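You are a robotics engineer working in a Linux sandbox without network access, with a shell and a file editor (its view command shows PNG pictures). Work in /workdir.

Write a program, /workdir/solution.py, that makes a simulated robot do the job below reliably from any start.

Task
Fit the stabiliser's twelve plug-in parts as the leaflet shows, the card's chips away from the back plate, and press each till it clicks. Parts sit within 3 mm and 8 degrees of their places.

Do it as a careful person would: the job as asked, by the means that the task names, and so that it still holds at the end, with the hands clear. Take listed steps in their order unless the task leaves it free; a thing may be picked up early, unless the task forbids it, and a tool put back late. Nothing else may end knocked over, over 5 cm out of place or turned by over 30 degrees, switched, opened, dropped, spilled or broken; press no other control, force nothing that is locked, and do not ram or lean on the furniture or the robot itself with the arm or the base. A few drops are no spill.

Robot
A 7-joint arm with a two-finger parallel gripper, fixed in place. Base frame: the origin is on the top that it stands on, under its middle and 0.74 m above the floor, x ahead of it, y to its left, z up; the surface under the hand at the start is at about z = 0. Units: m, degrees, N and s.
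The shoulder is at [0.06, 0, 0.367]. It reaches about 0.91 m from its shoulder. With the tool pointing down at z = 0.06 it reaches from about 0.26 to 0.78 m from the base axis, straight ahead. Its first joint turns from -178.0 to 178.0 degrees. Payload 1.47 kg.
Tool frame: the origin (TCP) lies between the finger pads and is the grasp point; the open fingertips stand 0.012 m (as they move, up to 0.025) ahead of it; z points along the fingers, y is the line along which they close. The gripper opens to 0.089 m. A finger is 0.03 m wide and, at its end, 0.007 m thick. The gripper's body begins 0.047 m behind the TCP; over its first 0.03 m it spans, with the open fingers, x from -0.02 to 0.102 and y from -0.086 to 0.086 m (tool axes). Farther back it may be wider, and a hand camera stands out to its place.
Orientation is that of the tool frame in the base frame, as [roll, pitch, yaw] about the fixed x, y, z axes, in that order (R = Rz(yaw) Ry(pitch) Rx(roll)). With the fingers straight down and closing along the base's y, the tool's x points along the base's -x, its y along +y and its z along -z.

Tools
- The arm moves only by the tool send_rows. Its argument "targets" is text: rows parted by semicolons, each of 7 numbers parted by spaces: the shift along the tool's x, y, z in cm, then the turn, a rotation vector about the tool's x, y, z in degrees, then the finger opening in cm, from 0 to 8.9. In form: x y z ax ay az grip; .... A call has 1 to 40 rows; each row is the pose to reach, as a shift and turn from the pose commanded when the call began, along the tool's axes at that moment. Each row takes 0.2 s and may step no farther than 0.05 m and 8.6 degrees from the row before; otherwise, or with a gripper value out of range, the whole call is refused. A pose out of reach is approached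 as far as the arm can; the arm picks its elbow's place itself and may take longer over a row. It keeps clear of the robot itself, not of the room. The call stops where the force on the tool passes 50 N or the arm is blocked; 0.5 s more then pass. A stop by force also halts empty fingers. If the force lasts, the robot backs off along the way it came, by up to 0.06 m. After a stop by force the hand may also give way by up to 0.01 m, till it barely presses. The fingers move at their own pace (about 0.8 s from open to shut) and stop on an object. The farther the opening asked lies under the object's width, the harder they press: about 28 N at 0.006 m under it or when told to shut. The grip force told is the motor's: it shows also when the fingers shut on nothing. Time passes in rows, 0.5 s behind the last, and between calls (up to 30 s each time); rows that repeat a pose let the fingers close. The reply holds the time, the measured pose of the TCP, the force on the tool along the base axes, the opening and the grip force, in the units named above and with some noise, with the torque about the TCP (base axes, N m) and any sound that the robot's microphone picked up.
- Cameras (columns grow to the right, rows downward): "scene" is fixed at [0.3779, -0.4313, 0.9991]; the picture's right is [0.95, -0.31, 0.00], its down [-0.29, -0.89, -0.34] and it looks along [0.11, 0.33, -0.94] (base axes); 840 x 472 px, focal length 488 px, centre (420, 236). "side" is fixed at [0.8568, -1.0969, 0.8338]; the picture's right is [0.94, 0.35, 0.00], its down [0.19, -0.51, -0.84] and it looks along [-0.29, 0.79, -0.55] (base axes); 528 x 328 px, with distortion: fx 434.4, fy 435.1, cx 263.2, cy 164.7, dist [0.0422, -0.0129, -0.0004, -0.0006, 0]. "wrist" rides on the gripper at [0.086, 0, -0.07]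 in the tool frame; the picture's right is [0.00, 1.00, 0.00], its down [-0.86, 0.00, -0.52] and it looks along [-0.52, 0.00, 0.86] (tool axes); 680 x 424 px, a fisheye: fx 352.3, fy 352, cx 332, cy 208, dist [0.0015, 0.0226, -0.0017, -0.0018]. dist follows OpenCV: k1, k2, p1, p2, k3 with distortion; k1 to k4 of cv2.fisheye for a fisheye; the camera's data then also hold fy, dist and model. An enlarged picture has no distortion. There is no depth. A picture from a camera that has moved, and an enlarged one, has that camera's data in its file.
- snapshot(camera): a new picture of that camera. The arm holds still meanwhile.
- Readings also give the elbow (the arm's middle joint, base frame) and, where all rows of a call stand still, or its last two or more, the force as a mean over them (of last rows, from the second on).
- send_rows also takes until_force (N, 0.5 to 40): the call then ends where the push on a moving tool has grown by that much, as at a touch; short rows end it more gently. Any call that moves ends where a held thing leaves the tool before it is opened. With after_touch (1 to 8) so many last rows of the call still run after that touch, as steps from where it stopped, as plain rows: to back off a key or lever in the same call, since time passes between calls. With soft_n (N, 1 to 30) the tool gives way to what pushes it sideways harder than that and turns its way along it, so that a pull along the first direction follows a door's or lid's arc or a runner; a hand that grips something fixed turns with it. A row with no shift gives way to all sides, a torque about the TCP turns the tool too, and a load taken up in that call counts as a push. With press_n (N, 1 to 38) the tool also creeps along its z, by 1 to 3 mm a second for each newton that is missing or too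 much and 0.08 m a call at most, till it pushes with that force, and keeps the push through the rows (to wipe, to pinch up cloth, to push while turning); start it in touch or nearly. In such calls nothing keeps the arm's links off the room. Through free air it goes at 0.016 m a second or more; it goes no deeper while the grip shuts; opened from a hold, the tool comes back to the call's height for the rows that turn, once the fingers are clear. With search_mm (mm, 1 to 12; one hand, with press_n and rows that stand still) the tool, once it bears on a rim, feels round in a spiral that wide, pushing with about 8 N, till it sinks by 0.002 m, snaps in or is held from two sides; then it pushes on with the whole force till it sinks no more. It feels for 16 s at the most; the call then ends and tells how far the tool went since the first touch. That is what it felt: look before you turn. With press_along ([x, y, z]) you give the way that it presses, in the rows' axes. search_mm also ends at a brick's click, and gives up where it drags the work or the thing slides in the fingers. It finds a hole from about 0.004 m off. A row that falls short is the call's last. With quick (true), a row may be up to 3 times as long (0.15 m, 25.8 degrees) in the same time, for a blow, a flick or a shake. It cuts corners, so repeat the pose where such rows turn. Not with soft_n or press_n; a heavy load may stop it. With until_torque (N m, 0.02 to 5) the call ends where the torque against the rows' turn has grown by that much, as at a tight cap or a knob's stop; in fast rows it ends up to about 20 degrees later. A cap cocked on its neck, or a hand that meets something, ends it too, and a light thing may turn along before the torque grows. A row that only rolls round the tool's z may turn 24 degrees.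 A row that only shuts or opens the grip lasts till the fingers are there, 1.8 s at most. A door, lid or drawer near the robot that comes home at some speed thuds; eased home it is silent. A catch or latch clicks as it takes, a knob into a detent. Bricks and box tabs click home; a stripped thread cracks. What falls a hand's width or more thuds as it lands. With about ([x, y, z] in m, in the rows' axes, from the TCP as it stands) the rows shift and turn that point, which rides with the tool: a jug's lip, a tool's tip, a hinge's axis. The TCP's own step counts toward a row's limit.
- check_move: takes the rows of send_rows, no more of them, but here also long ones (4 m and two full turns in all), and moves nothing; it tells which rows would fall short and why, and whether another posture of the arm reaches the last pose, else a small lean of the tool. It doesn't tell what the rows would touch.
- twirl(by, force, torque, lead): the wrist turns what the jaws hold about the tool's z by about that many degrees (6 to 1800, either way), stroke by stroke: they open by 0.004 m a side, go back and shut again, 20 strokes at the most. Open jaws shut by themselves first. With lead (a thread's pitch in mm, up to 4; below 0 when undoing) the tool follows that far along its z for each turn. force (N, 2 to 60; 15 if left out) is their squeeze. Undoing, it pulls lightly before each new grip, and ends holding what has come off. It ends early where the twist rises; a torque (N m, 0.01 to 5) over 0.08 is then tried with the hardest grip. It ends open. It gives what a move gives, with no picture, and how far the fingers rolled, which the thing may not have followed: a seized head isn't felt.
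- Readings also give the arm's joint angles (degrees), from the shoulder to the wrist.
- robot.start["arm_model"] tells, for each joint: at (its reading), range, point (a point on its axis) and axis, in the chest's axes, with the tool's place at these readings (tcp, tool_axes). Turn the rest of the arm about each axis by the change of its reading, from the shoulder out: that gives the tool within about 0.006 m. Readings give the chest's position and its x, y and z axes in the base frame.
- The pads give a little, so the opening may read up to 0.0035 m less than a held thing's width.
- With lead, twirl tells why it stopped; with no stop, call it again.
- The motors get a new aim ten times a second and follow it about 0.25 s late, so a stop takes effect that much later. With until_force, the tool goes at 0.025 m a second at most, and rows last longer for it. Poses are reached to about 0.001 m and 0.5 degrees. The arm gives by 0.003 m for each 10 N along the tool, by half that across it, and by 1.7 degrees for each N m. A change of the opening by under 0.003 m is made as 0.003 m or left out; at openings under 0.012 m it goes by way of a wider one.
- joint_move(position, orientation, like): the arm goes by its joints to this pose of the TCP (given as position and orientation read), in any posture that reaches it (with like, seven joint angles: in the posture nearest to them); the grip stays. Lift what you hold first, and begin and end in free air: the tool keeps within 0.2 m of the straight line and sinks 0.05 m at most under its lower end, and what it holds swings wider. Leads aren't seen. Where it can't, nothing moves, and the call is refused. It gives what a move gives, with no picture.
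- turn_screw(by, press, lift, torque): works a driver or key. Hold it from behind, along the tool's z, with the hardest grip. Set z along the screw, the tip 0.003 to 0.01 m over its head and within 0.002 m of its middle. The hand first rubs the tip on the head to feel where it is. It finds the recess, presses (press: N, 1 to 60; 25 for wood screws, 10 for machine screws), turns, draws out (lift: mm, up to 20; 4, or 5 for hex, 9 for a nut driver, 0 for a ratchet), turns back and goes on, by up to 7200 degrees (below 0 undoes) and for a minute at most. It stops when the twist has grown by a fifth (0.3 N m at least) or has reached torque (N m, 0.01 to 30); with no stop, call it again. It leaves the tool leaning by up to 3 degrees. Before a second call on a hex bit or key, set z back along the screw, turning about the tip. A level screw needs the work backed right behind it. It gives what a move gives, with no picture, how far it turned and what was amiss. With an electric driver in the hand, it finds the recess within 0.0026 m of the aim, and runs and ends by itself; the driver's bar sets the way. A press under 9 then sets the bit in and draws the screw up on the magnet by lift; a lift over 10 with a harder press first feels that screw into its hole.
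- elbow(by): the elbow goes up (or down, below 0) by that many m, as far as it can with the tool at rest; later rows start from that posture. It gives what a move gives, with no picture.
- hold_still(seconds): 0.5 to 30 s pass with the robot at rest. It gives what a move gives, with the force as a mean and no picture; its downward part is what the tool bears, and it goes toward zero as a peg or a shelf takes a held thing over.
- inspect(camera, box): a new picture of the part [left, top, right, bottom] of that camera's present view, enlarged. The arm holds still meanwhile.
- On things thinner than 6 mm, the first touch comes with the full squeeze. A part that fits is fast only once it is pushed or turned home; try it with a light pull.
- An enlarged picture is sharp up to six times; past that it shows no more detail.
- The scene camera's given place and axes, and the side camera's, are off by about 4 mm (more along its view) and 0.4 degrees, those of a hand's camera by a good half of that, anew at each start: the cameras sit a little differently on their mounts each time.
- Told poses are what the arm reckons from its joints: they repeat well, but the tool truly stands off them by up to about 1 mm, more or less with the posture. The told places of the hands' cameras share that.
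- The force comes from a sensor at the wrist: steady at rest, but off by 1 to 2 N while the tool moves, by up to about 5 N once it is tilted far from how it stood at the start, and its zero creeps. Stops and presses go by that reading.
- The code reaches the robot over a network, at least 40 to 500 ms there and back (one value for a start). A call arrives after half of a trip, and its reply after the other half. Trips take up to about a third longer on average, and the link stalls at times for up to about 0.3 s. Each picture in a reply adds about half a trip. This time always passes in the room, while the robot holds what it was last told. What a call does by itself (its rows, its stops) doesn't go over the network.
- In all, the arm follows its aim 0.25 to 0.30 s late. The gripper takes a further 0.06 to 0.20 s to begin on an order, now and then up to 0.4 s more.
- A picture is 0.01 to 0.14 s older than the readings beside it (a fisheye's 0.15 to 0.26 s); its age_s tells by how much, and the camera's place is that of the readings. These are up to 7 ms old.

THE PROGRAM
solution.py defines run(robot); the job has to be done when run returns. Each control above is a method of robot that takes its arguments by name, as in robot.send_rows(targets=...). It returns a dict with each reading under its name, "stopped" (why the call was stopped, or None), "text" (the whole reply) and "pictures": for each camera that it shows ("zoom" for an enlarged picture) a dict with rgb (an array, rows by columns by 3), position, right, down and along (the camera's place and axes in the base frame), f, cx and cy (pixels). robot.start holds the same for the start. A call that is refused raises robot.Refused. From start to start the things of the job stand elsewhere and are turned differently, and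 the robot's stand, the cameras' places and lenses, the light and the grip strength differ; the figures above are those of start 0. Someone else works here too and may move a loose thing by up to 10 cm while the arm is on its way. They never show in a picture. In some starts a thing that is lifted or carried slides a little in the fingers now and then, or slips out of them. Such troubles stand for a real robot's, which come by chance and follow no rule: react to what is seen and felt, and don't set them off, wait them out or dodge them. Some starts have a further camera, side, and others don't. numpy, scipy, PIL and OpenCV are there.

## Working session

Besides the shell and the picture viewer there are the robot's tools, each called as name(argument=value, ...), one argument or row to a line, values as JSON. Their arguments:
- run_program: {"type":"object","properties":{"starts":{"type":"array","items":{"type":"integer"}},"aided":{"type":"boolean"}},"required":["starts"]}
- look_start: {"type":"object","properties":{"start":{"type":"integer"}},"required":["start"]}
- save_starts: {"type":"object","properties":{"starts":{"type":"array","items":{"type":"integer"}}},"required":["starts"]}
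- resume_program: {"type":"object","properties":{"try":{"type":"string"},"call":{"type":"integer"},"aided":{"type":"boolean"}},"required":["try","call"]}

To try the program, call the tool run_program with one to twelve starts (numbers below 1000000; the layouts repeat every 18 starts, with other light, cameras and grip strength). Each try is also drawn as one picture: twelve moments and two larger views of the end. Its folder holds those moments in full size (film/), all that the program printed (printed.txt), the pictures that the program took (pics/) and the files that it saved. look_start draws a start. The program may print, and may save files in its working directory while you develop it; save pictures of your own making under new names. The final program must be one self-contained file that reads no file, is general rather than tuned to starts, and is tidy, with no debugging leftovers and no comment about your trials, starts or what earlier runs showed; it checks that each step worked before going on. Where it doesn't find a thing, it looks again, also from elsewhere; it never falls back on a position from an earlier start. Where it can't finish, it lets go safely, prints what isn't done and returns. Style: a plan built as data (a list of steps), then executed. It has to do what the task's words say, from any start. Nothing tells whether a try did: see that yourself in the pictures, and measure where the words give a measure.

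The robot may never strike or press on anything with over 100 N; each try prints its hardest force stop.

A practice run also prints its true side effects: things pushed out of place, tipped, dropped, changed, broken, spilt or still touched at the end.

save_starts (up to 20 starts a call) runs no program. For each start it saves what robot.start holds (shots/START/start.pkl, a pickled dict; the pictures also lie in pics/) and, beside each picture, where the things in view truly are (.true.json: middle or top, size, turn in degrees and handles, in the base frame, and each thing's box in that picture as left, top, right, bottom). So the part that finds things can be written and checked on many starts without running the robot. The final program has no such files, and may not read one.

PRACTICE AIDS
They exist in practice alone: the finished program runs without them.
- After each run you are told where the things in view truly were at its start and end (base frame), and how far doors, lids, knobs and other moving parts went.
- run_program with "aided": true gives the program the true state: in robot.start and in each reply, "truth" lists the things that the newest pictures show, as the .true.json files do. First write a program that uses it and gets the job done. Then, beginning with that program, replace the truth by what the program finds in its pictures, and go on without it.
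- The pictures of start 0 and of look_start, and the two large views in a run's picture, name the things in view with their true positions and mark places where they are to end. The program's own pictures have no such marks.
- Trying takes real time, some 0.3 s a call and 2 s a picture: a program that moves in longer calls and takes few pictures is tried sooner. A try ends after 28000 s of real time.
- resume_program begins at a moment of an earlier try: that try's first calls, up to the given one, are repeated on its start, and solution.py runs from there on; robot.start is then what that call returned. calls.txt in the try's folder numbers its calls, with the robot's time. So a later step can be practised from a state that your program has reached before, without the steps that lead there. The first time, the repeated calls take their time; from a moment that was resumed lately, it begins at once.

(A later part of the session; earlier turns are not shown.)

```bash
cd /workdir && sed -n 520,1000p solution.py
```

```text
        Part("front fuse", FUSE, seat("fuse cover", 35.6, -12.95), 7, **cartridge),
        part("fuse cover", COVER, BOARD_TOP, 18, {0: 54, 1: 54}, turns=4),
        part("control card", CARD, BOARD_TOP, 8, {1: 1.8}, turns=1, leans=(0, 5, -5), shallow={0: 54, 2: 46},
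             nests=(shift(190, 58.1, MAT) @ turn(X, 1.2),)),
        part("green link block", link_block(22, "green"), BOARD_TOP, 7, {0: 22, 1: 13, 2: 23}),
        part("grey link block", link_block(17, "grey"), BOARD_TOP, 7, {0: 17, 1: 13, 2: 23}),
        part("trimmer cap", CAP, 32.1, 12, {1: 19.4}, turns=1, axis=2),
        part("heat sink", heat_sink(), BOARD_TOP, 15.5, {0: 27.8, 1: 10, 2: 26}),
        part("pilot lamp", LAMP, BOARD_TOP, 8, {1: 16}, turns=1, axis=2),
    ]


# --------------------------------------------------------------------------- the gripper

PAD_WIDTH, PAD_LENGTH = 30, 30
HAND = Body([block(40, 130, (-80, -47), "robot"), block((20, 102), 64, (-100, -47), "robot"),
             block((-42, 42), 100, (-175, -77), "robot"), block((-54, -30), 70, (-148, -97), "robot")])


def tip(opening):
    """How far the fingertips stand ahead of the TCP; the fingers swing on links."""
    return 25.3 - 55.7 + np.sqrt(55.7 ** 2 - ((opening - 17) / 2) ** 2)


@functools.lru_cache(None)
def fingers(narrow, wide):
    """The space that both fingers sweep between two openings: their pads, and the links behind."""
    ahead, inner, outer = max(tip(narrow), tip(wide)), narrow / 2, wide / 2
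    pad = [block(PAD_WIDTH, (inner, outer + 7), (ahead - 40, ahead), "robot"),
           block(14, (inner + 7, outer + 13), (ahead - 45, ahead - 11), "robot")]
    link = [Solid([(x, y, z) for x in (-17, 17) for y, z in (
        (inner, ahead - 40), (outer + 22, ahead - 38), (outer + 42, -42), (outer + 42, -50), (8, -50))], "robot")]
    return tuple(Body(side + [s.moved(turn(Z, 180)) for s in side]) for side in (pad, link))


STAND = Body([block((-150, 140), (-140, 228), (60, 112), "robot"),     # with the berth that the arm gives it
              *placed([turned([(75, 100), (75, 420)], "robot")], 60, 0)])
POLE = Body(placed([turned([(38, 100), (38, 1000)], "robot")], -103, 163))      # the arm avoids it by itself
ARM_PIECE = Body([block(160, 160, 160, "robot", 40)])


# --------------------------------------------------------------------------- fitting models to edges


@dataclass
class Edges:
    """Points on a body's edges as one view shows them, and what was found across each."""
    view: View
    points: np.ndarray          # in the body's frame
    pixels: np.ndarray
    normals: np.ndarray         # in the picture, pointing out of the body
    colours: np.ndarray         # on the inner side
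    kinds: np.ndarray           # OUTLINE, CREASE or MARK
    scale: float = 1.0
    offsets: np.ndarray = None  # the places searched along the normals
    strength: np.ndarray = None


OUTLINE, CREASE, MARK = range(3)


def visible_edges(view, body, T, others=(), spacing=1.0):
    eye = apply(inv(T), view.eye)
    facing = (body.flanks * (eye - body.edges[:, :1])).sum(-1) > 0
    sharp = (body.flanks[:, 0] * body.flanks[:, 1]).sum(-1) < 0.85
    lines = body.edges[(facing[:, 0] != facing[:, 1]) | (facing.all(1) & sharp)]
    plain = len(lines)
    lines = np.vstack([lines, np.reshape(body.marks, (-1, 2, 3))])
    lengths = np.linalg.norm(lines[:, 1] - lines[:, 0], axis=1)
    ends = np.cumsum(lengths)
    along = np.arange(spacing / 2, ends[-1], spacing)
    line = np.searchsorted(ends, along)
    direction = unit(lines[line, 1] - lines[line, 0])
    points = lines[line, 1] - direction * (ends[line] - along)[:, None]
    world = apply(T, points)
    pixels = view.project(world)
    tangent = view.project(apply(T, points + direction)) - pixels
    keep = view.shows(pixels, 4) & (view.scale(world) > 0) & (np.linalg.norm(tangent, axis=1) > 0.3 * view.scale(world))
    points, world, pixels, is_mark = points[keep], world[keep], pixels[keep], line[keep] >= plain
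    normals = unit(tangent[keep]) @ [[0, 1], [-1, 0]]
    sides = cast(view, np.vstack([pixels - normals * .6, pixels + normals * .6]), [(body, T), *others])
    depth, colour, normal = (np.stack(np.split(a, 2), 1) for a in sides)
    distance = np.linalg.norm(world - view.eye, axis=1)
    gap = np.minimum(depth - distance[:, None], 1e4)
    inner = np.abs(gap).argmin(1)
    rows = np.arange(len(points))
    slack = 1.3 + 3 / view.scale(world)
    keep = (np.abs(gap[rows, inner]) < slack) & (gap.min(1) > -slack)
    differs = colour[:, 0] != colour[:, 1]
    folds = (normal[:, 0] * normal[:, 1]).sum(1) < 0.85
    keep &= (differs | folds | is_mark) & np.isin(colour[rows, inner], body.colours)
    kinds = np.where(is_mark, MARK, np.where(differs, OUTLINE, CREASE))
    normals = normals * (1 - 2 * inner)[:, None]
    return Edges(view, points[keep], pixels[keep], normals[keep], colour[rows, inner][keep], kinds[keep])


def search_edges(edges, reach):
    """Fill in how much each place across the edges, up to `reach` pixels off, looks like one."""
    stride = max(1.0, reach / 24)
    count = int(reach / stride) + 4
    across = np.arange(-count, count + 1) * stride
    tangents = edges.normals @ [[0, 1], [-1, 0]]
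    profile = 0
    for slide in (-2, -1, 0, 1, 2):
        at = (edges.pixels + tangents * slide * stride)[:, None] + edges.normals[:, None] * across[:, None]
        at = at.astype(np.float32)
        profile = profile + cv2.remap(edges.view.rgb, at[..., 0], at[..., 1], cv2.INTER_LINEAR,
                                      borderMode=cv2.BORDER_REPLICATE) / 5
    slope = gaussian_filter1d(profile, 0.9, axis=1, order=1)
    slope /= gaussian_filter1d(profile, 2.5, axis=1) + 12
    bright = slope.mean(-1)
    step = np.sqrt(bright ** 2 + 3 * ((slope - bright[..., None]) ** 2).sum(-1))
    strength = np.minimum(step / 0.04, 1) * (1 + step)
    tints = tint(profile)
    for colour in set(edges.colours[edges.kinds == OUTLINE]):
        rows = (edges.colours == colour) & (edges.kinds == OUTLINE)
        like = likeness(tints[rows], colour)
        inside = np.roll(np.maximum(like, 0.75 * tinged(profile[rows], colour)), 3, 1)
        outside = np.roll(like, -3, 1)
        strength[rows] *= 0.3 + 0.7 * inside * (1 - 0.7 * outside)
    before, after = np.roll(step, 1, 1), np.roll(step, -1, 1)
    peak = (step >= before) & (step > after)
    fine = (after - before) / (2 * np.maximum(2 * step - before - after, 1e-9))
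    edges.offsets = (across + np.clip(fine, -.5, .5) * stride)[:, 3:-3]
    edges.strength = np.where(peak, strength, 0)[:, 3:-3]
    return edges


def match(edges, pixels, sigma):
    """For edge points now at `pixels`: the way to the likeliest edge along the normal, and its merit."""
    misses = edges.offsets - ((pixels - edges.pixels) * edges.normals).sum(1)[:, None]
    merit = edges.strength * np.exp(-(misses / sigma) ** 2 / 2)
    best = merit.argmax(1)
    rows = np.arange(len(best))
    return misses[rows, best], merit[rows, best]


def adjust(sets, project, spreads, reach, start=None):
    """Parameters (with the given prior spreads) that bring the edge sets onto what was found.

    project(x, i) gives the pixels of set i; reach is the search range in mm.
    """
    x = np.zeros(len(spreads)) if start is None else start.copy()
    scales = [e.scale for e in sets]
    base = [project(x, i) for i in range(len(sets))]
    slopes = [np.stack([((project(x + dx, i) - base[i]) * e.normals).sum(1) * 10
                        for dx in np.eye(len(x)) / 10], 1) for i, e in enumerate(sets)]
    for share in (.7, .5, .35, .25, .18, .13, .1, .1):
        H, g = np.diag(1 / np.square(spreads)), -x / np.square(spreads)
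        for i, e in enumerate(sets):
            sigma = max(reach * share * scales[i], 1.2)
            miss, merit = match(e, project(x, i), sigma)
            weight = merit * np.where(e.kinds == OUTLINE, 1, 0.3) / (sigma ** 2 + miss ** 2)
            H += slopes[i].T * weight @ slopes[i]
            g += slopes[i].T @ (weight * miss)
        x += np.linalg.solve(H, g)
    return x


def read_edges(view, body, T, others, reach, spacing=1.0):
    edges = visible_edges(view, body, T, others(view), spacing)
    if len(edges.points) < 6:
        return None
    edges.scale = np.median(view.scale(apply(T, edges.points)))
    return search_edges(edges, reach * edges.scale + 1)


def agreement(sets, T, weight=lambda edges: np.where(edges.kinds == OUTLINE, 1, 0.08)):
    """From 0 to 1, the share of the body's edges, as weighted, that the pictures bear out."""
    shown, total = 0, 3
    for e in sets:
        merits = match(e, e.view.project(apply(T, e.points)), max(0.25 * e.scale, 1.2))[1]
        shown += (np.minimum(merits / 0.7, 1) * weight(e)).sum()
        total += weight(e).sum()
    return shown / total


def fit(views, body, T, others, freedom, spreads, reaches=(3, 1)):
    """The pose of a body that suits the views, and how well it does.

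    freedom(T, x) is the pose that the parameters x make of T.
    """
    first, x, sets = T, np.zeros(len(spreads)), []
    for reach in reaches:
        spacing = max(1.0, body.radius / 25)
        sets = [e for e in (read_edges(v, body, T, others, reach, spacing) for v in views) if e]
        if not sets:
            return T, 0.0, sets
        x = adjust(sets, lambda x, i: sets[i].view.project(apply(freedom(first, x), sets[i].points)),
                   spreads, reach, x)
        T = freedom(first, x)
    return T, agreement(sets, T), sets


def about(body, frame=np.eye(4)):
    """Freedom to shift along the frame's axes and to turn about the body's middle."""
    def freedom(T, x):
        pivot = pose(frame[:3, :3], apply(T, body.middle))
        return pivot @ twist(x) @ inv(pivot) @ T
    return freedom


# --------------------------------------------------------------------------- finding the chassis

PLAN_TINTS = {"green": (-0.15, 0.5), "mat": (0, 0.14), "wood": (0.4, 0.05), "": (0.4, 0.05),
              "yellow": (0.7, 0.4), "brass": (0.5, 0.2)}


def sample(image, pixels):
    pixels = np.asarray(pixels, np.float32)
    return cv2.remap(image, pixels[..., 0], pixels[..., 1], cv2.INTER_LINEAR, borderMode=cv2.BORDER_REPLICATE)


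def level_grid(x, y, z, cell):
    x, y = np.meshgrid(np.arange(*x, cell), np.arange(*y, cell))
    return np.stack([x, y, np.full(x.shape, z)], -1)


def smoothed(view, point, size):
    """The picture, blurred by `size` mm at the point's distance."""
    return cv2.GaussianBlur(view.rgb, (0, 0), max(size * view.scale(point), 0.3))


def match_chassis(view, guess, extent, yaws, cell):
    """The chassis pose within `extent` of a guess whose plan best matches the picture's colours."""
    x, y = (-370, 370), (-200, 200)
    if view.tool is not None:
        x, y = (-140, 140), (-115, 40)
    grid = level_grid(x, y, 20, cell)
    above = View(None, shift(z=5000) @ DOWN, 1000, np.zeros(2))
    colours = cast(above, above.project(grid).reshape(-1, 2), [(body, np.eye(4)) for body in SCENERY])[1]
    plan = np.array([PLAN_TINTS.get(c, (0, 0)) for c in colours], np.float32).reshape(*grid.shape[:2], 2)
    tints = tint(smoothed(view, guess[:3, 3], cell / 2))
    grid = level_grid(np.add(x, (-extent, extent)), np.add(y, (-extent, extent)), 20, cell)
    found = []
    for yaw in yaws:
        pixels = view.project(apply(guess @ turn(Z, yaw), grid))
        seen = np.where(view.shows(pixels)[..., None], sample(tints, pixels), tints.mean((0, 1)))
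        scores = cv2.matchTemplate(seen + np.float32(1e-2) * np.sin(grid[..., :2], dtype=np.float32),
                                   plan, cv2.TM_CCOEFF_NORMED)
        _, best, _, place = cv2.minMaxLoc(scores)
        found.append((best, guess @ turn(Z, yaw) @ shift(*(np.multiply(place, cell) - extent))))
    return max(found, key=lambda pair: pair[0])


def colour_gains(views, things):
    """Gains for red, green and blue that give the mat its proper colour and brightness."""
    found = []
    for view in views:
        height, width = view.rgb.shape[:2]
        pixels = level_grid((4, width - 4), (4, height - 4), 0, 9)[..., :2].reshape(-1, 2)
        on_mat = pixels[cast(view, pixels, things(view))[1] == "mat"].astype(int)
        found.append(cv2.blur(view.rgb, (5, 5))[on_mat[:, 1], on_mat[:, 0]])
    logs = np.log(np.vstack(found) + 4.0)
    mat = np.exp(np.median(logs - logs[:, 1:2], axis=0) + np.percentile(logs[:, 1], 65))
    return (MAT_COLOUR + 4) / mat


def balanced(rgb, gains):
    """The picture under the gains; overexposed places stay white."""
    return np.minimum(rgb * gains, 255 * gains.min()).astype(np.float32)


def fit_mount(views, chassis, told_mount):
    """The chassis pose and the wrist camera's error that together suit views of the circuit board."""
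    stray = [0.3, 0.3, 0.3, 0.05, 0.05, 0.05]      # of each view on its own
    spreads = np.r_[10, 10, 0.3, 0.05, 0.05, 2, [2.5] * 3, [0.35] * 3, stray * len(views)]
    matches = [match_chassis(view, chassis, 12, (-1, 0, 1), 1.5)[1] for view in views]
    x = np.concatenate([np.zeros(12)] + [untwist(inv(chassis) @ T) for T in matches])

    def board(x, i):
        return chassis @ twist(x[:6]) @ twist(x[12 + 6 * i:18 + 6 * i])

    def seen(x, i):
        return replace(views[i], pose=views[i].tool @ told_mount @ twist(x[6:12]))

    for reach in (5, 3.5, 2, 1):
        sets = [read_edges(seen(x, i), CIRCUIT_BOARD, board(x, i), lambda view: [(FRAME, chassis)], reach, 1.5)
                for i in range(len(views))]
        if not all(sets):
            raise Trouble("the circuit board is not in the wrist camera's pictures")
        x = adjust(sets, lambda x, i: seen(x, i).project(apply(board(x, i), sets[i].points)), spreads, reach, x)
    fits = [agreement([replace(e, view=seen(x, i))], board(x, i)) for i, e in enumerate(sets)]
    return chassis @ twist(x[:6]), twist(x[6:12]), min(fits)


# --------------------------------------------------------------------------- clearance


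def cloud(body, spacing):
    """Points that cover the faces and edges of a body."""
    lines = [np.linspace(a, b, int(np.linalg.norm(b - a) / spacing) + 2) for a, b in body.edges]
    points = np.vstack([*lines, body.surface(spacing * 1.5)[0]])
    return points[np.unique(np.round(points / spacing * 1.5), axis=0, return_index=True)[1]]


@functools.lru_cache(None)
def gripper_clouds(narrow, wide):
    """The gripper's pads, finely, and the rest of it, coarsely."""
    pads, links = fingers(narrow, wide)
    return cloud(pads, 2.5), np.vstack([cloud(links, 10), cloud(HAND, 12)])


def place_all(poses, points):
    return points.astype(np.float32) @ poses[:, :3, :3].transpose(0, 2, 1).astype(np.float32) \
        + poses[:, None, :3, 3].astype(np.float32)


class Room:
    """The height of whatever stands at each square millimetre around the chassis."""
    CORNER, SIZE = np.array([-700, -500]), np.array([1400, 950])

    def __init__(self, chassis, things, heights=None):
        self.chassis, self.widened = chassis, {}
        self.heights = np.zeros(self.SIZE, np.float32) if heights is None else heights.copy()
        for body, T in things:
            for solid in body.solids:
                self.draw(solid.moved(shift(*-self.CORNER) @ inv(chassis) @ T))

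    def plus(self, things):
        return Room(self.chassis, things, self.heights)

    def draw(self, solid):
        low = np.clip(np.floor(solid.points[:, :2].min(0)), 0, self.SIZE - 1).astype(int)
        high = np.clip(np.ceil(solid.points[:, :2].max(0)), 0, self.SIZE - 1).astype(int) + 1
        x, y = np.mgrid[low[0]:high[0], low[1]:high[1]]
        inside = np.zeros(x.shape, np.uint8)
        corners = np.round(solid.points[:, 1::-1] - low[::-1]).astype(np.int32)
        cv2.fillConvexPoly(inside, cv2.convexHull(corners), 1)
        top = np.full(x.shape, solid.points[:, 2].max())
        for a, b, c, d in solid.planes[solid.planes[:, 2] > 0.3]:
            top = np.minimum(top, -(a * x + b * y + d) / c)
        self.heights[x, y] = np.maximum(self.heights[x, y], top * inside)

    def headroom(self, points, margin):
        """Height of points over all that lies within `margin` of them sideways."""
        if margin not in self.widened:
            disc = cv2.getStructuringElement(cv2.MORPH_ELLIPSE if 1 < margin < 8 else cv2.MORPH_RECT,
                                             (2 * margin + 1,) * 2)
            self.widened[margin] = cv2.dilate(self.heights, disc)
        back = inv(self.chassis).astype(np.float32)
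        local = points @ back[:3, :3].T + back[:3, 3]
        cell = np.clip(np.rint(local[..., :2]).astype(np.int32) - self.CORNER, 0, self.SIZE - 1)
        return local[..., 2] - self.widened[margin][cell[..., 0], cell[..., 1]]

    def gap(self, tools, openings, margin=1, stride=1):
        """How far the gripper could sink from each pose, keeping `margin` from things beside it."""
        pads, rest = (points[::stride] for points in gripper_clouds(*map(round, openings)))
        gaps = [np.minimum(self.headroom(place_all(some, pads), margin).min(1),
                           self.headroom(place_all(some, rest), margin + 7).min(1) - 3)
                for some in np.array_split(tools, len(tools) // 500 + 1)]
        return np.concatenate(gaps)

    def way_out(self, point):
        """How far it is into the open from a shift of the point, at its height; narrow places count for more."""
        grid = point + level_grid((-150, 151), (-150, 151), 0, 2)
        toll = 2 + sum(np.float32(dear) * (self.headroom(grid, margin) < 0) for margin, dear in ((3, 60), (7, 6)))
        left = np.float32(1e4) * (self.headroom(grid, 24) < 0)
        for _ in range(120):
            left = np.minimum(left, cv2.erode(left, np.ones((3, 3))) + toll)
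        return lambda step: left.flat[np.linalg.norm(grid - point - step, axis=-1).argmin()]

    def arm_gap(self, arm, joints):
        return self.headroom(arm.balls(joints), ARM_RADIUS).min(1) - ARM_RADIUS


# --------------------------------------------------------------------------- finding a part

RESTS = np.array([np.eye(4), turn(X, 180), turn(X, 90), turn(X, -90), turn(Y, 90), turn(Y, -90)])


class Backdrop:
    """A grid of pixels, and what is known to show there."""

    def __init__(self, view, pixels, places, things, cell):
        found = cast(view, pixels.reshape(-1, 2), things)
        self.distance, self.known = (a.reshape(pixels.shape[:2]) for a in found[:2])
        self.open = view.shows(pixels) & (self.distance > np.linalg.norm(places - view.eye, axis=-1) - 30)
        self.rgb = sample(smoothed(view, np.reshape(places, (-1, 3)).mean(0), 0.6 * cell), pixels)
        self.circuit = self.open & (self.known == "green") & (view.tool is not None)    # seen from close by

    def evidence(self, colour):
        """From -1 to 1, how much each pixel speaks for an unknown thing of that colour."""
        darkest, brightest = GREYS[colour][2:] if colour in GREYS else (0, 999)
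        light = self.rgb.mean(-1)
        most = np.clip(np.minimum(light - darkest, brightest - light) / 25 + 0.6, 0, 1)
        most[self.known == "mixed"] *= 0.4
        alike = np.isin(self.known, [colour, *LOOK_ALIKES.get(colour, [])])
        most[cv2.dilate(alike.astype(np.uint8), np.ones((3, 3))) > 0] = -0.05
        glare = np.clip((light - 150) / 25, 0, 1) * (1 - likeness(tint(self.rgb), "wood"))     # it hides any colour
        like = np.max([likeness(tint(self.rgb), colour), 0.55 * tinged(self.rgb, colour), 0.48 * glare], 0)
        speaks = np.minimum(2 * like - 1, most) * self.open
        if colour == "white":       # bare metal is paler than the circuit board that it mirrors
            pale = np.minimum((0.3 - np.linalg.norm(tint(self.rgb), axis=-1)) / 0.1, (light - 35) / 40)
            speaks[self.circuit] = np.maximum(speaks, np.minimum(pale, 0.6))[self.circuit]
        return speaks


def likely_places(part, backdrops, grid, taken, count=5):
    """Where a plan of the bench best shows a patch of the part's colour and size.

    taken: places, each with a radius, that do not come into question.
    """
    speaks = sum(b.evidence(part.colour) for b in backdrops) / np.maximum(sum(b.open for b in backdrops), 1)
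    speaks = np.maximum(speaks, -0.1)
    cell = np.linalg.norm(grid[0, 1] - grid[0, 0])
    size = np.sqrt(part.body.area) / cell
    score = cv2.GaussianBlur(speaks, (0, 0), size / 4) - cv2.GaussianBlur(speaks, (0, 0), size)
    for place, radius in taken:
        score[np.linalg.norm((grid - place)[..., :2], axis=-1) < radius] = 0
    places = []
    while len(places) < count and score.max() > 0.1:
        places.append(grid[np.unravel_index(score.argmax(), score.shape)])
        score[np.linalg.norm(grid - places[-1], axis=-1) < max(part.body.radius, 20)] = 0
    return places


def telling(colours, rise):
    """How much the colour of faces counts, by their normals' rise: glossy sides mirror what they stand on."""
    return np.where(np.isin(colours, ("white", "black")), np.clip(2 * rise, 0.15, 1), 1)


class Silhouettes:
    """Scores poses of a body by how much of its colours they cover in some views of a place."""

    def __init__(self, body, views, near, things):
        self.body, self.maps, self.sharp = body, [], []
        cell = max(body.radius / 25, 0.7)
        self.points, self.normals, colours, self.areas = body.surface(3 * cell)
        self.names, self.layers = np.unique(colours, return_inverse=True)
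        for view in views:
            step = cell * view.scale(near)
            corner = view.project(near) - 60 * step
            pixels = corner + step * level_grid((0, 121), (0, 121), 0, 1)[..., :2]
            backdrop = Backdrop(view, pixels, near, things(view), cell)
            layers = np.array([backdrop.evidence(name) for name in self.names])
            free = np.where(backdrop.open, backdrop.distance, 0)
            self.sharp.append((view, pixels.reshape(-1, 2), layers.reshape(len(layers), -1), free.ravel()))
            layers = np.maximum(layers, np.minimum(layers.max(0), -0.2))    # one colour may hide another
            layers = np.array([cv2.GaussianBlur(layer, (0, 0), 1.2) for layer in layers])
            self.maps.append((view, corner, step, layers, free))

    def covered(self, poses):
        """For each pose, the area that speaks for it less the area that speaks against it."""
        world, gain = place_all(poses, self.points), 0
        for view, corner, step, layers, free in self.maps:
            sight = unit(view.eye - place_all(poses, self.body.middle[None])) @ poses[:, :3, :3]
            shown = np.maximum(sight[:, 0] @ self.normals.T, 0) * self.areas
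            cell = np.clip(np.rint((view.project(world) - corner) / step), 0, 120).astype(int)
            shown *= np.linalg.norm(world - view.eye, axis=-1) < free[cell[..., 1], cell[..., 0]] + 2
            shown *= telling(self.names[self.layers], poses[:, 2, :3] @ self.normals.T)
            gain += (layers[self.layers, cell[..., 1], cell[..., 0]] * shown).sum(1)
        return gain

    def covers(self, T):
        """From -1 to 1, how well the colours in each view that shows it bear the pose out."""
        shares = []
        for view, pixels, layers, free in self.sharp:
            distance, colours, normals = cast(view, pixels, [(self.body, T)])
            shown = np.flatnonzero(distance < free + 1)
            if len(shown) > 0.3 * np.isfinite(distance).sum():
                shares.append(np.average(layers[np.searchsorted(self.names, colours[shown]), shown],
                                         weights=telling(colours[shown], normals[shown, 2])))
        return shares or [-1]

    def climb(self, poses, axes, steps):
        """Each pose moved, about and along the given ones of the six axes, to cover the most."""
        moves = np.vstack([np.zeros(6), np.eye(6)[axes], -np.eye(6)[axes]])
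        for step in steps:
            sizes = np.repeat([step, step * 60 / self.body.radius], 3)
            middles = np.array([shift(*m) for m in place_all(poses, self.body.middle[None])[:, 0]])
            trials = middles[:, None] @ np.array([twist(m * sizes) for m in moves]) @ (inv(middles) @ poses)[:, None]
            gains = self.covered(trials.reshape(-1, 4, 4)).reshape(len(poses), -1)
            poses = trials[np.arange(len(poses)), gains.argmax(1)]
        return poses


def distinct(part, poses, angle, count=999):
    """The first of the poses that are turned at least that far from one another."""
    kept = []
    for T in poses:
```

```bash
cd /workdir && sed -n 1000,1500p solution.py
```

```text
    for T in poses:
        if len(kept) < count and all(part.angle(T, other) > angle for other in kept):
            kept.append(T)
    return np.array(kept)


@functools.lru_cache(None)
def attitudes(part, kind):
    """The ways a part may lie: "flat" on a side, "leaning" on an edge or "tumbled" anyhow."""
    if kind == "flat":
        return distinct(part, [turn(Z, yaw) @ rest for rest in RESTS for yaw in range(0, 360, 30)], 10)
    if kind == "leaning":
        squares = list(map(pose, Rotation.create_group("O").as_matrix()))
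        return distinct(part, [turn(Z, yaw) @ turn(X, lean) @ square
                               for yaw in range(0, 360, 20) for lean in (22, 45) for square in squares], 10)
    return distinct(part, map(pose, Rotation.random(500, random_state=0).as_matrix()), 24)


@dataclass
class Sighting:
    pose: np.ndarray
    outline: float = 0.0    # the share of its outline that shows
    merit: float = 0.0      # that, with its inner edges and how likely it is to lie so
    covers: tuple = (0,)    # how well the colours in each view bear it out

    @property
    def cover(self):
        """The worst view decides, unless the outline is clear: glare may have spoilt that view."""
        return np.mean(self.covers) if self.outline > 0.7 else min(self.covers)


LYING = (4, 4, 0.7, 0.6, 0.6, 10)       # how far a fit may stray: shifts, then turns
SLIGHTLY = (2, 2, 0.7, 1.5, 1.5, 2)
ANYHOW = (4, 4, 4, 10, 10, 10)


def refine(part, views, T, things, spreads, reaches=(3, 2, 1)):
    """A pose fitted to the edges in the views."""
    T, outline, sets = fit(views, part.body, T, things, about(part.body), spreads, reaches)
    inner = agreement(sets, T, lambda e: e.kinds == CREASE) / 3 + agreement(sets, T, lambda e: e.kinds == MARK)
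    return Sighting(T, outline, outline + inner / 2 + 0.04 * max(T[2, 2], 0))


def identify(part, views, near, bench):
    """The likeliest pose of a loose part near a place."""
    body = part.body
    things = functools.partial(bench.in_sight, without=part)
    silhouettes = Silhouettes(body, views, near, things)
    core = silhouettes.points - 1.5 * silhouettes.normals

    def sighted(T, spreads, **options):
        sighting = refine(part, views, T, things, spreads, **options)
        return replace(sighting, covers=silhouettes.covers(sighting.pose))

    def settled(T, spreads, doubt=0.0, **options):
        sighting = sighted(T, spreads, **options)
        sunk = -np.percentile(bench.floor.headroom(apply(sighting.pose, core), 0), 5)
        return replace(sighting, merit=sighting.merit - doubt - np.clip(0.05 * sunk, 0, 0.3))

    def likeliest(sightings):
        return max(sightings, key=lambda s: s.merit + s.cover / 2)

    def middles(poses):
        return place_all(poses, body.middle[None])[:, 0]

    def laid(poses):
        poses[:, 2, 3] += bench.ground(middles(poses)) - place_all(poses, body.points)[..., 2].min(1)
        return poses

    def perched(poses):
        poses[:, 2, 3] -= bench.floor.headroom(place_all(poses, core), 0).min(1) - 1.5
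        return poses

    def best(poses, angle, count):
        gains = silhouettes.covered(poses)
        order = np.argsort(-gains)
        return distinct(part, poses[order[:max((gains > 0.6 * gains.max()).sum(), 1)]], angle, count)

    def roughly(kind, lower=laid):
        poses = attitudes(part, kind).copy()
        poses[:, :2, 3] = near[:2] - middles(poses)[:, :2]
        poses = silhouettes.climb(lower(poses), [0, 1, 5], (4, 4, 3, 2))
        return silhouettes.climb(lower(poses), [0, 1, 5], (3, 2, 2, 1, 1, .6, .6))

    def nested(T):
        sighting = sighted(T, SLIGHTLY)
        sighting.pose[2, 3] = T[2, 3]
        return replace(sighting, merit=sighting.merit + 0.1)

    def plugged(T):
        sighting = sighted(T, (1, 1, 2, 3, 3, 2))
        return replace(sighting, merit=sighting.merit + 0.1 * (part.angle(T, sighting.pose) < 4))

    def nearby(poses):
        return [T for T in (bench.chassis @ T for T in poses) if np.hypot(*(T[:2, 3] - near[:2])) < 25]

    found = [nested(T) for T in nearby(part.nests)]
    found += [plugged(T) for T in nearby(shift(z=z) @ part.seat for z in np.arange(0, part.travel + 1, 3.5))]
    found += [settled(T, LYING) for T in best(roughly("flat"), 30, 6)]
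    if bench.floor.headroom(near * [1, 1, 0], 12) < -BOARD_TOP - 2:      # it may lie on top of what stands there
        found += [settled(T, ANYHOW, 0.08) for T in best(roughly("flat", perched), 30, 4)]
    if part.pose is not None:
        found.append(settled(part.pose, LYING if np.abs(part.pose[2, :3]).max() > 0.99 else ANYHOW))
    choice = likeliest(found)
    stereo = np.ptp([view.eye for view in views], axis=0).max() > 30
    if stereo and choice.outline < 0.8:
        poses = np.vstack([best(roughly("tumbled"), 15, 20), [choice.pose]])
        poses = silhouettes.climb(poses, list(range(6)), (3, 3, 2, 2, 1.5, 1.5, 1, 1, 1, .6, .6, .6))
        choice = likeliest([choice] + [settled(T, ANYHOW, 0.08) for T in best(poses, 25, 6)])
    if stereo and choice.outline < 0.6:
        choice = likeliest([choice] + [settled(T, ANYHOW, 0.08) for T in best(roughly("leaning"), 15, 12)])
    if stereo and choice.outline < 0.6:     # among things of its own colour, only the edges show how it is turned
        poses = (about(body)(choice.pose, [0, 0, 0, 0, 0, yaw]) for yaw in range(0, 360, 15))
        found = [settled(T, (8, 8, 2, 2, 2, 10), reaches=(7, 5, 3, 2, 1)) for T in distinct(part, poses, 10)]
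        choice = likeliest([choice] + found)
    if stereo and body is CARD and choice.pose[2, 2] < 0.95:    # only the colours tell its faces apart
        faces = (choice.pose, choice.pose @ turn(Z, 180))
        choice = settled(max(faces, key=lambda T: np.mean(silhouettes.covers(T))), ANYHOW)
    if body is COVER and choice.pose[2, 2] < -0.3:      # it looks the same either way up, and is too flat to tip over
        choice.pose = choice.pose @ shift(*2 * body.middle) @ turn(X, 180)
    return choice


def between_pads(part, view, held, things):
    """Where a held part is in the tool's frame: it may have slid down between the pads."""
    sight = apply(held, part.body.middle) - apply(inv(view.tool), view.eye)
    facing = view.tool @ turn(Y, np.degrees(np.arctan2(sight[0], sight[2])))

    def attempt(slide):
        guess = shift(z=-slide) @ view.tool @ held
        T, _, sets = fit([view], part.body, guess, things, about(part.body, facing),
                         (1, 0.3, 0.03, 0.3, 1, 0.3), (2, 1))
        agreed = agreement(sets, T, lambda e: e.normals[:, 1] ** 2 * np.where(e.kinds == CREASE, 0.5, 1))
        trust = 0.5 if agreed > 0.35 else 0
        return agreed - 0.15 * (slide > 0) - np.abs(T - guess)[:3, 3].max() / 20, \
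            inv(view.tool) @ guess @ twist(trust * untwist(inv(guess) @ T))

    return max(map(attempt, range(0, 14, 2)), key=lambda found: found[0])[1]


# --------------------------------------------------------------------------- driving the robot


class Trouble(Exception):
    """A step did not go as it should; it may be tried again."""


class FellShort(Trouble):
    """The arm has not got where it was sent."""


class Dropped(Trouble):
    """The fingers have lost what they held."""


def in_rows(way, pace=25.0):
    """Evenly spaced poses along a way, at most `pace` mm and 6.5 degrees apart."""
    legs = [untwist(inv(A) @ B) for A, B in zip(way, way[1:])]
    lengths = [max(np.linalg.norm(v[:3]) / pace, np.linalg.norm(v[3:]) / 6.5, 1e-6) for v in legs]
    marks = np.cumsum([0] + lengths)
    stops = np.interp(np.linspace(0, marks[-1], int(marks[-1]) + 2)[1:-1], marks, range(len(way)))
    return [way[int(s)] @ twist(legs[int(s)] * (s % 1)) for s in stops] + [way[-1]]


class Hand:
    """The robot's controls in base-frame poses, with the latest readings."""

    def __init__(self, robot):
        self.robot, start = robot, robot.start
        self.arm = Arm(start)
        self.lenses = start["pictures"]
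        self.clicks = 0     # heard since a part was last taken up
        self.pops = []      # where the tool was when a part was heard to leave its seat
        self.note(start)
        self.told_mount = inv(self.pose) @ camera_pose(self.lenses["wrist"])
        self.camera_error = {name: np.eye(4) for name in self.lenses}
        self.gains = {name: np.ones(3) for name in self.lenses}
        self.aim, self.grip = self.pose, self.opening

    @property
    def mount(self):
        return self.told_mount @ self.camera_error["wrist"]

    def note(self, reply):
        spin = Rotation.from_euler("xyz", reply["orientation"], degrees=True)
        self.pose = pose(spin.as_matrix(), np.array(reply["position"]) * 1000)
        self.joints = np.array(reply["joint angles"])
        self.force = np.array(reply["wrist_force"])
        self.opening, self.squeeze = reply["width"] * 1000, reply["grip_force"]
        self.stopped = reply["stopped"]
        self.clicks += any(sound in str(reply.get("heard")) for sound in ("snap", "click"))
        if "pop" in str(reply.get("heard")):
            self.pops.append(self.pose[:3, 3])
        if "left the tool" in str(self.stopped):
            self.aim = self.pose
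            raise Dropped("it slipped out of the fingers")

    def send(self, poses, grip=None, **options):
        """One call of rows through the given poses."""
        self.grip = self.grip if grip is None else float(np.clip(grip, 0, 89))
        steps = [untwist(inv(self.aim) @ T) * [.1, .1, .1, 1, 1, 1] for T in poses]
        rows = ";".join(" ".join(f"{v:.4f}" for v in (*step, self.grip / 10)) for step in steps)
        self.note(self.robot.send_rows(targets=rows, **options))
        distance, angle = apart(poses[-1], self.pose)
        loaded = self.stopped or "press_n" in options or distance > 2 or angle > 1.5
        self.aim = self.pose if loaded else poses[-1] @ twist(0.2 * untwist(inv(poses[-1]) @ self.pose))

    def through(self, rows, grip=None, **options):
        """Rows, in as few calls as they allow; True if nothing stopped them."""
        while rows:
            near = itertools.takewhile(lambda T: apart(self.aim, T)[1] < 120, rows[:40])
            count = max(len(list(near)), 1)
            self.send(rows[:count], grip, **options)
            if self.stopped:
                return False
            distance, angle = apart(self.pose, rows[count - 1])
            if distance > 8 or angle > 5:
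                raise FellShort("the arm fell short of its aim")
            rows = rows[count:] and in_rows([self.aim, rows[count]], 45) + rows[count + 1:]
        return True

    def line(self, target, grip=None, pace=25.0, **options):
        return self.through(in_rows([self.aim, target], pace), grip, **options)

    def travel(self, target, room, grip=None, load=None):
        """Go to the target by a way that clears the room, and rest there; load: points that ride along."""
        openings = sorted((self.opening, self.opening if grip is None else grip))
        lowest = gripper_clouds(*map(round, openings))[0] if load is None else load

        def clearance(q):
            tools = self.arm.forward(q)[0]
            points = place_all(tools, lowest)
            gaps = [room.gap(tools, openings, 12), room.arm_gap(self.arm, q), room.headroom(points, 12).min(1)]
            if apart(tools[0], tools[-1])[0] > 120:     # something may have been put down unseen
                gaps.append(points[..., 2].min(1) - (55 if load is None else 28))
            return np.min(gaps, 0)

        (joints,), (strain,) = self.arm.solve(target[None])
        if not np.isfinite(strain):
            raise Trouble("the arm does not reach there")
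        q = np.linspace(self.joints, joints, int(np.abs(joints - self.joints).max() / 1.5) + 2)
        straight = np.flatnonzero(np.abs(q[:, 5]) < 15)
        if len(straight) and 0 < straight[0] and straight[-1] < len(q) - 1:    # pass that in the arm's plane
            q[:, 4] = np.interp(range(len(q)), [0, *straight[[0, -1]], len(q) - 1], [q[0, 4], 0, 0, q[-1, 4]])
        try:
            self.glide(target, q, clearance(q), grip, 40 if load is None else 25)
            if np.abs(joints - self.joints).max() > 25:
                self.swing(target, joints, clearance, grip)
        except FellShort:
            if not self.swing(target, joints, clearance, grip):
                raise
        self.settle()

    def glide(self, target, q, gap, grip, pace):
        """Follow in rows the way that the joint angles q make, lifted wherever the gap under it is small."""
        if gap.min() < -300:
            raise Trouble("there is no free way there")
        path = self.arm.forward(q)[0]
        path[0], path[-1] = self.aim, target
        along = np.cumsum([0] + [max(d, 2 * a) for d, a in map(apart, path[:-1], path[1:])])
        beyond = np.maximum(np.abs(along[:, None] - along) - 15, 0)
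        path[:, 2, 3] = np.maximum(path[:, 2, 3], np.where(
            gap < 14, path[:, 2, 3] + 14 - gap - 0.6 * beyond, -np.inf).max(1))
        if apart(self.aim, path[0])[0] > 1:
            self.go(in_rows([self.aim, path[0]]))
        rows = in_rows([self.aim, *path[1:]], pace)
        if apart(path[-1], target)[0] > 1:
            rows += [path[-1]] + in_rows([path[-1], target], 15)
        self.go(rows + [target], grip)

    def swing(self, target, joints, clearance, grip):
        """Go by the joints, in which rows let the posture stray, as high as need be; False if that cannot be."""
        for rise in (0, 40, 90, 160):
            ends = shift(z=rise) @ np.array([self.aim, target])
            q, reached = self.arm.follow(ends, [self.joints, joints])
            if reached.all() and clearance(np.linspace(*q, 60)).min() > 10:
                if rise or grip not in (None, self.grip):
                    self.go(in_rows([self.aim, ends[0]]), grip)
                angles = Rotation.from_matrix(ends[1, :3, :3]).as_euler("xyz", degrees=True)
                try:
                    self.note(self.robot.joint_move(position=(ends[1, :3, 3] / 1000).tolist(),
                                                    orientation=angles.tolist(), like=q[1].tolist()))
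                except self.robot.Refused:
                    if rise:
                        self.go(in_rows([self.aim, shift(z=-rise) @ ends[0]], 15))
                    return False
                self.aim = self.pose if self.stopped else ends[1]
                if self.stopped:
                    raise Trouble(f"the arm was stopped on its way: {self.stopped}")
                if rise:
                    self.go(in_rows([self.aim, target], 15))
                return True
        return False

    def go(self, rows, grip=None):
        if not self.through(rows, grip):
            raise Trouble(f"the arm was stopped on its way: {self.stopped}")

    def home_in(self, target):
        """Take out what the arm has fallen short of a pose nearby."""
        for _ in range(2):
            distance, angle = apart(self.pose, target)
            if distance < 0.5 and angle < 0.4:
                break
            self.send([self.aim @ inv(self.pose) @ target] * 2)

    def fingers(self, opening):
        self.send([self.aim] * 2, opening)

    def push(self, way, force, rows, **options):
        self.send([self.aim] * rows, press_n=force, press_along=(unit(way) @ self.aim[:3, :3]).tolist(), **options)

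    def ease_off(self):
        """Give way to whatever load is left on the tool."""
        for _ in range(3):
            if np.linalg.norm(self.force) > 5:
                self.push(-self.force, 1, 5)

    def press(self, force):
        """Push down until a click, with that force at most, then ease off."""
        way = -Z - 0.4 * unit(self.aim[:3, 3] * [1, 1, 0])      # inwards, as the arm gives outwards
        clicks = self.clicks
        for share, rows in ((0.3, 4), (0.55, 6), (1, 8)):
            if self.clicks == clicks and self.force[2] < share * force - 3:
                self.push(way, share * force, rows)
        self.push(way, 1, 5)
        self.ease_off()

    def feel_in(self, force):
        """Feel round on a rim for the hole, and push the held part into it."""
        self.push(-Z, force, 8, search_mm=4)
        self.ease_off()

    def settle(self):
        self.note(self.robot.hold_still(seconds=0.5))

    def look(self, points=None, camera="wrist"):
        """An enlarged picture that holds the given points."""
        lens, error = self.lenses[camera], self.camera_error[camera]
        low, high = np.zeros(2), np.array(lens["rgb"].shape[1::-1])
        if points is not None:
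            place = self.pose @ self.mount if camera == "wrist" else camera_pose(lens) @ error
            pixels = raw_pixels(lens, place, points)
            middle = (pixels.min(0) + pixels.max(0)) / 2
            half = np.maximum(np.ptp(pixels, axis=0) / 2, 40)
            low, high = np.maximum(middle - half, low), np.minimum(middle + half, high)
        if (high - low).min() < 20:
            raise Trouble("the place is out of the camera's view")
        picture = self.robot.inspect(camera=camera, box=[int(v) for v in (*low, *high)])["pictures"]["zoom"]
        view = View(balanced(picture["rgb"], self.gains[camera]), camera_pose(picture) @ error, picture["f"],
                    np.array([picture["cx"], picture["cy"]]))
        view.robot = [(body, self.pose) for body in fingers(*[round(self.opening)] * 2)]
        if camera == "wrist":
            view.tool = pose((view.pose @ inv(self.mount))[:3, :3], self.pose[:3, 3])
            view.pose = view.tool @ self.mount
        else:
            joints = self.arm.forward(self.joints)[1][0]
            view.robot += [(HAND, self.pose)] + [(ARM_PIECE, shift(*point)) for a, b in zip(joints, joints[1:])
                                                 for point in np.linspace(a, b, 4)]
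        return view


# --------------------------------------------------------------------------- what stands where


def ball(point, radius):
    return np.asarray(point) + radius * np.vstack([np.eye(3), -np.eye(3)])


def fallen_flat(body, T):
    """The pose, tipped about the body's lowest point until it lies flat."""
    points, up = apply(T, body.points), T[:3, np.abs(T[2, :3]).argmax()]
    foot, up = points[points[:, 2].argmin()], up * np.sign(up[2])
    return shift(*foot) @ turn(unit(np.cross(up, Z)), np.degrees(np.arccos(min(up[2], 1)))) @ shift(*-foot) @ T


class Bench:
    """The chassis and the parts, as far as they are known."""

    def __init__(self, parts):
        self.parts = parts
        self.chassis = None
        self.floor = None           # all that a loose part may lie on
        self.walled_room = None     # and with it what the arm has to keep off

    def set_chassis(self, chassis):
        self.chassis = chassis
        fitted = [part for part in self.parts if part.fitted]
        for part in fitted:
            part.pose = chassis @ part.seat
        self.floor = Room(chassis, self.scenery() + [(part.body, part.pose) for part in fitted])
        self.walled_room = self.floor.plus([(WALL, chassis), (STAND, np.eye(4))])

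    def set_fitted(self, part, fitted):
        part.fitted = fitted
        self.set_chassis(self.chassis)

    def at(self, x, y, z):
        return apply(self.chassis, (x, y, z))

    def ground(self, points):
        """The height of the surface under the points; narrow things do not count."""
        around = points[:, None] + level_grid((-14, 15), (-14, 15), 0, 7).reshape(-1, 3)
        under = around[..., 2] - self.floor.headroom(around, 0)
        on_mat = self.floor.headroom(points * [1, 1, 0], 0) < -5
        return np.where(on_mat, np.maximum(np.percentile(under, 30, axis=1, method="lower"), MAT), 0)

    def rested(self, body, T):
        """The pose, set flat on the surface under it if it nearly lies so."""
        middle, flat = apply(T, body.middle), fallen_flat(body, T)
        flat = shift(*middle - apply(flat, body.middle)) @ flat
        drop = apply(flat, body.points)[:, 2].min() - self.ground(middle[None])[0]
        return shift(z=-drop) @ flat if abs(drop) < 1.5 and apart(T, flat)[1] < 2 else T

    def in_mouth(self, part):
        """Whether the part stands upright in or on its own socket."""
        seat = self.chassis @ part.seat
        off = part.place - apply(seat, part.body.middle)
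        return np.hypot(*off[:2]) < 2.5 and off[2] < part.travel + 1 and part.angle(seat, part.pose) < 12

    def exposed(self):
        """The fitted parts, less the fuses once the cover hides them."""
        covered = any(part.fitted for part in self.parts if part.body is COVER)
        return [part for part in self.parts if part.fitted and not (covered and part.body is FUSE)]

    def exposed_near(self, points):
        return [part for part in self.exposed()
                if any(np.hypot(*(point - part.place)[:2]) < part.body.radius + 40 for point in points)]

    def on_leaflet(self, point):
        """Whether the point lies over the leaflet: nothing stays on its slope, but it has pictures of the parts."""
        x, y, _ = apply(inv(self.chassis), point)
        return abs(x) < LEAFLET.high[0] and y > LEAFLET.low[1] + 5

    def scenery(self):
        return [(body, self.chassis) for body in SCENERY]

    def placed_parts(self, without=None):
        return [(p.body, p.pose) for p in self.parts if p.pose is not None and p is not without]

    def room(self, without=None):
        return self.walled_room.plus(self.placed_parts(without))

    def in_sight(self, view, without=None):
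        """All that a view may show: (body, pose) pairs."""
        return [*self.scenery(), (STAND, np.eye(4)), (POLE, np.eye(4)), *self.placed_parts(without), *view.robot]


# --------------------------------------------------------------------------- looking


class Eyes:
    """Takes the pictures, and keeps the bench up to date from them."""

    def __init__(self, hand, bench):
        self.hand, self.bench = hand, bench
        self.ruled_out = {}

    def stands(self, point, distance, yaws, leans):
        """Tool poses from which the wrist camera sees the point just above the fingers."""
        spot = apply(self.hand.mount, distance * unit(np.array([0, -0.2, 1])))
        return np.array([shift(*point) @ turn(Z, yaw) @ turn(Y, -lean) @ DOWN @ shift(*-spot)
                         for yaw, lean in zip(yaws, leans)])

    def effort(self, tools, room):
        """How awkward the poses are to take from here (inf: impossible)."""
        joints, strain = self.hand.arm.solve(tools)
        gap = np.minimum(room.gap(tools, (89, 89), 12), room.arm_gap(self.hand.arm, joints))
        gap = np.minimum(gap, place_all(tools, gripper_clouds(89, 89)[0])[..., 2].min(1) - 50)
        return np.where(gap > 20, strain + np.abs(joints - self.hand.joints).max(1) / 150, np.inf)

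    def close_up(self, point, radius, earlier=(), part=None, distance=175):
        """A wrist picture of the place, from a side that the earlier ones did not take."""
        hand, room = self.hand, self.bench.room()
        yaws, leans = np.array(list(itertools.product(range(0, 360, 30), (-15, 3, 22, 45)))).T
        tools = np.vstack([self.stands(point, d, yaws, leans) for d in (distance, distance + 60)])
        eyes = (tools @ hand.mount)[:, :3, 3]
        cost = self.effort(tools, room) + np.repeat([0, 0.8], len(yaws))
        cost += np.abs(np.degrees(np.arccos(unit(eyes - point)[:, 2])) - 20) / 40
        for view in earlier:
            cosine = np.clip(unit(eyes - point) @ unit(view.eye - point), -1, 1)
            cost += np.maximum(0, 32 - np.degrees(np.arccos(cosine))) / 8
        lines = eyes[:, None, None] + np.linspace(0.5, 0.95, 30)[:, None, None] * (
            ball(point, 8)[[0, 1, 3, 4]] - eyes[:, None, None])
        cost += 4 * (self.bench.room(part).headroom(lines, 0) < 0).any(1).mean(1)
        if not np.isfinite(cost.min()):
            raise Trouble("the camera cannot get there")
        hand.travel(tools[cost.argmin()], room, grip=89)
        return hand.look(ball(point, radius))

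    def park(self):
        """Swing the arm off the board, out of the scene camera's way."""
        way = heading(self.bench.at(0, -600, 0))
        self.hand.travel(turn(Z, way) @ shift(400, 0, 260) @ DOWN, self.bench.room(), grip=89)

    def overview(self):
        """Scene pictures of the job board and the table around it."""
        self.park()
        tiles = [[self.bench.at(x + dx, y + dy, 20) for dx in (-165, 165) for dy in (-150, 150)]
                 for x in (-265, 0, 265) for y in (-195, 40)]
        views = []
```

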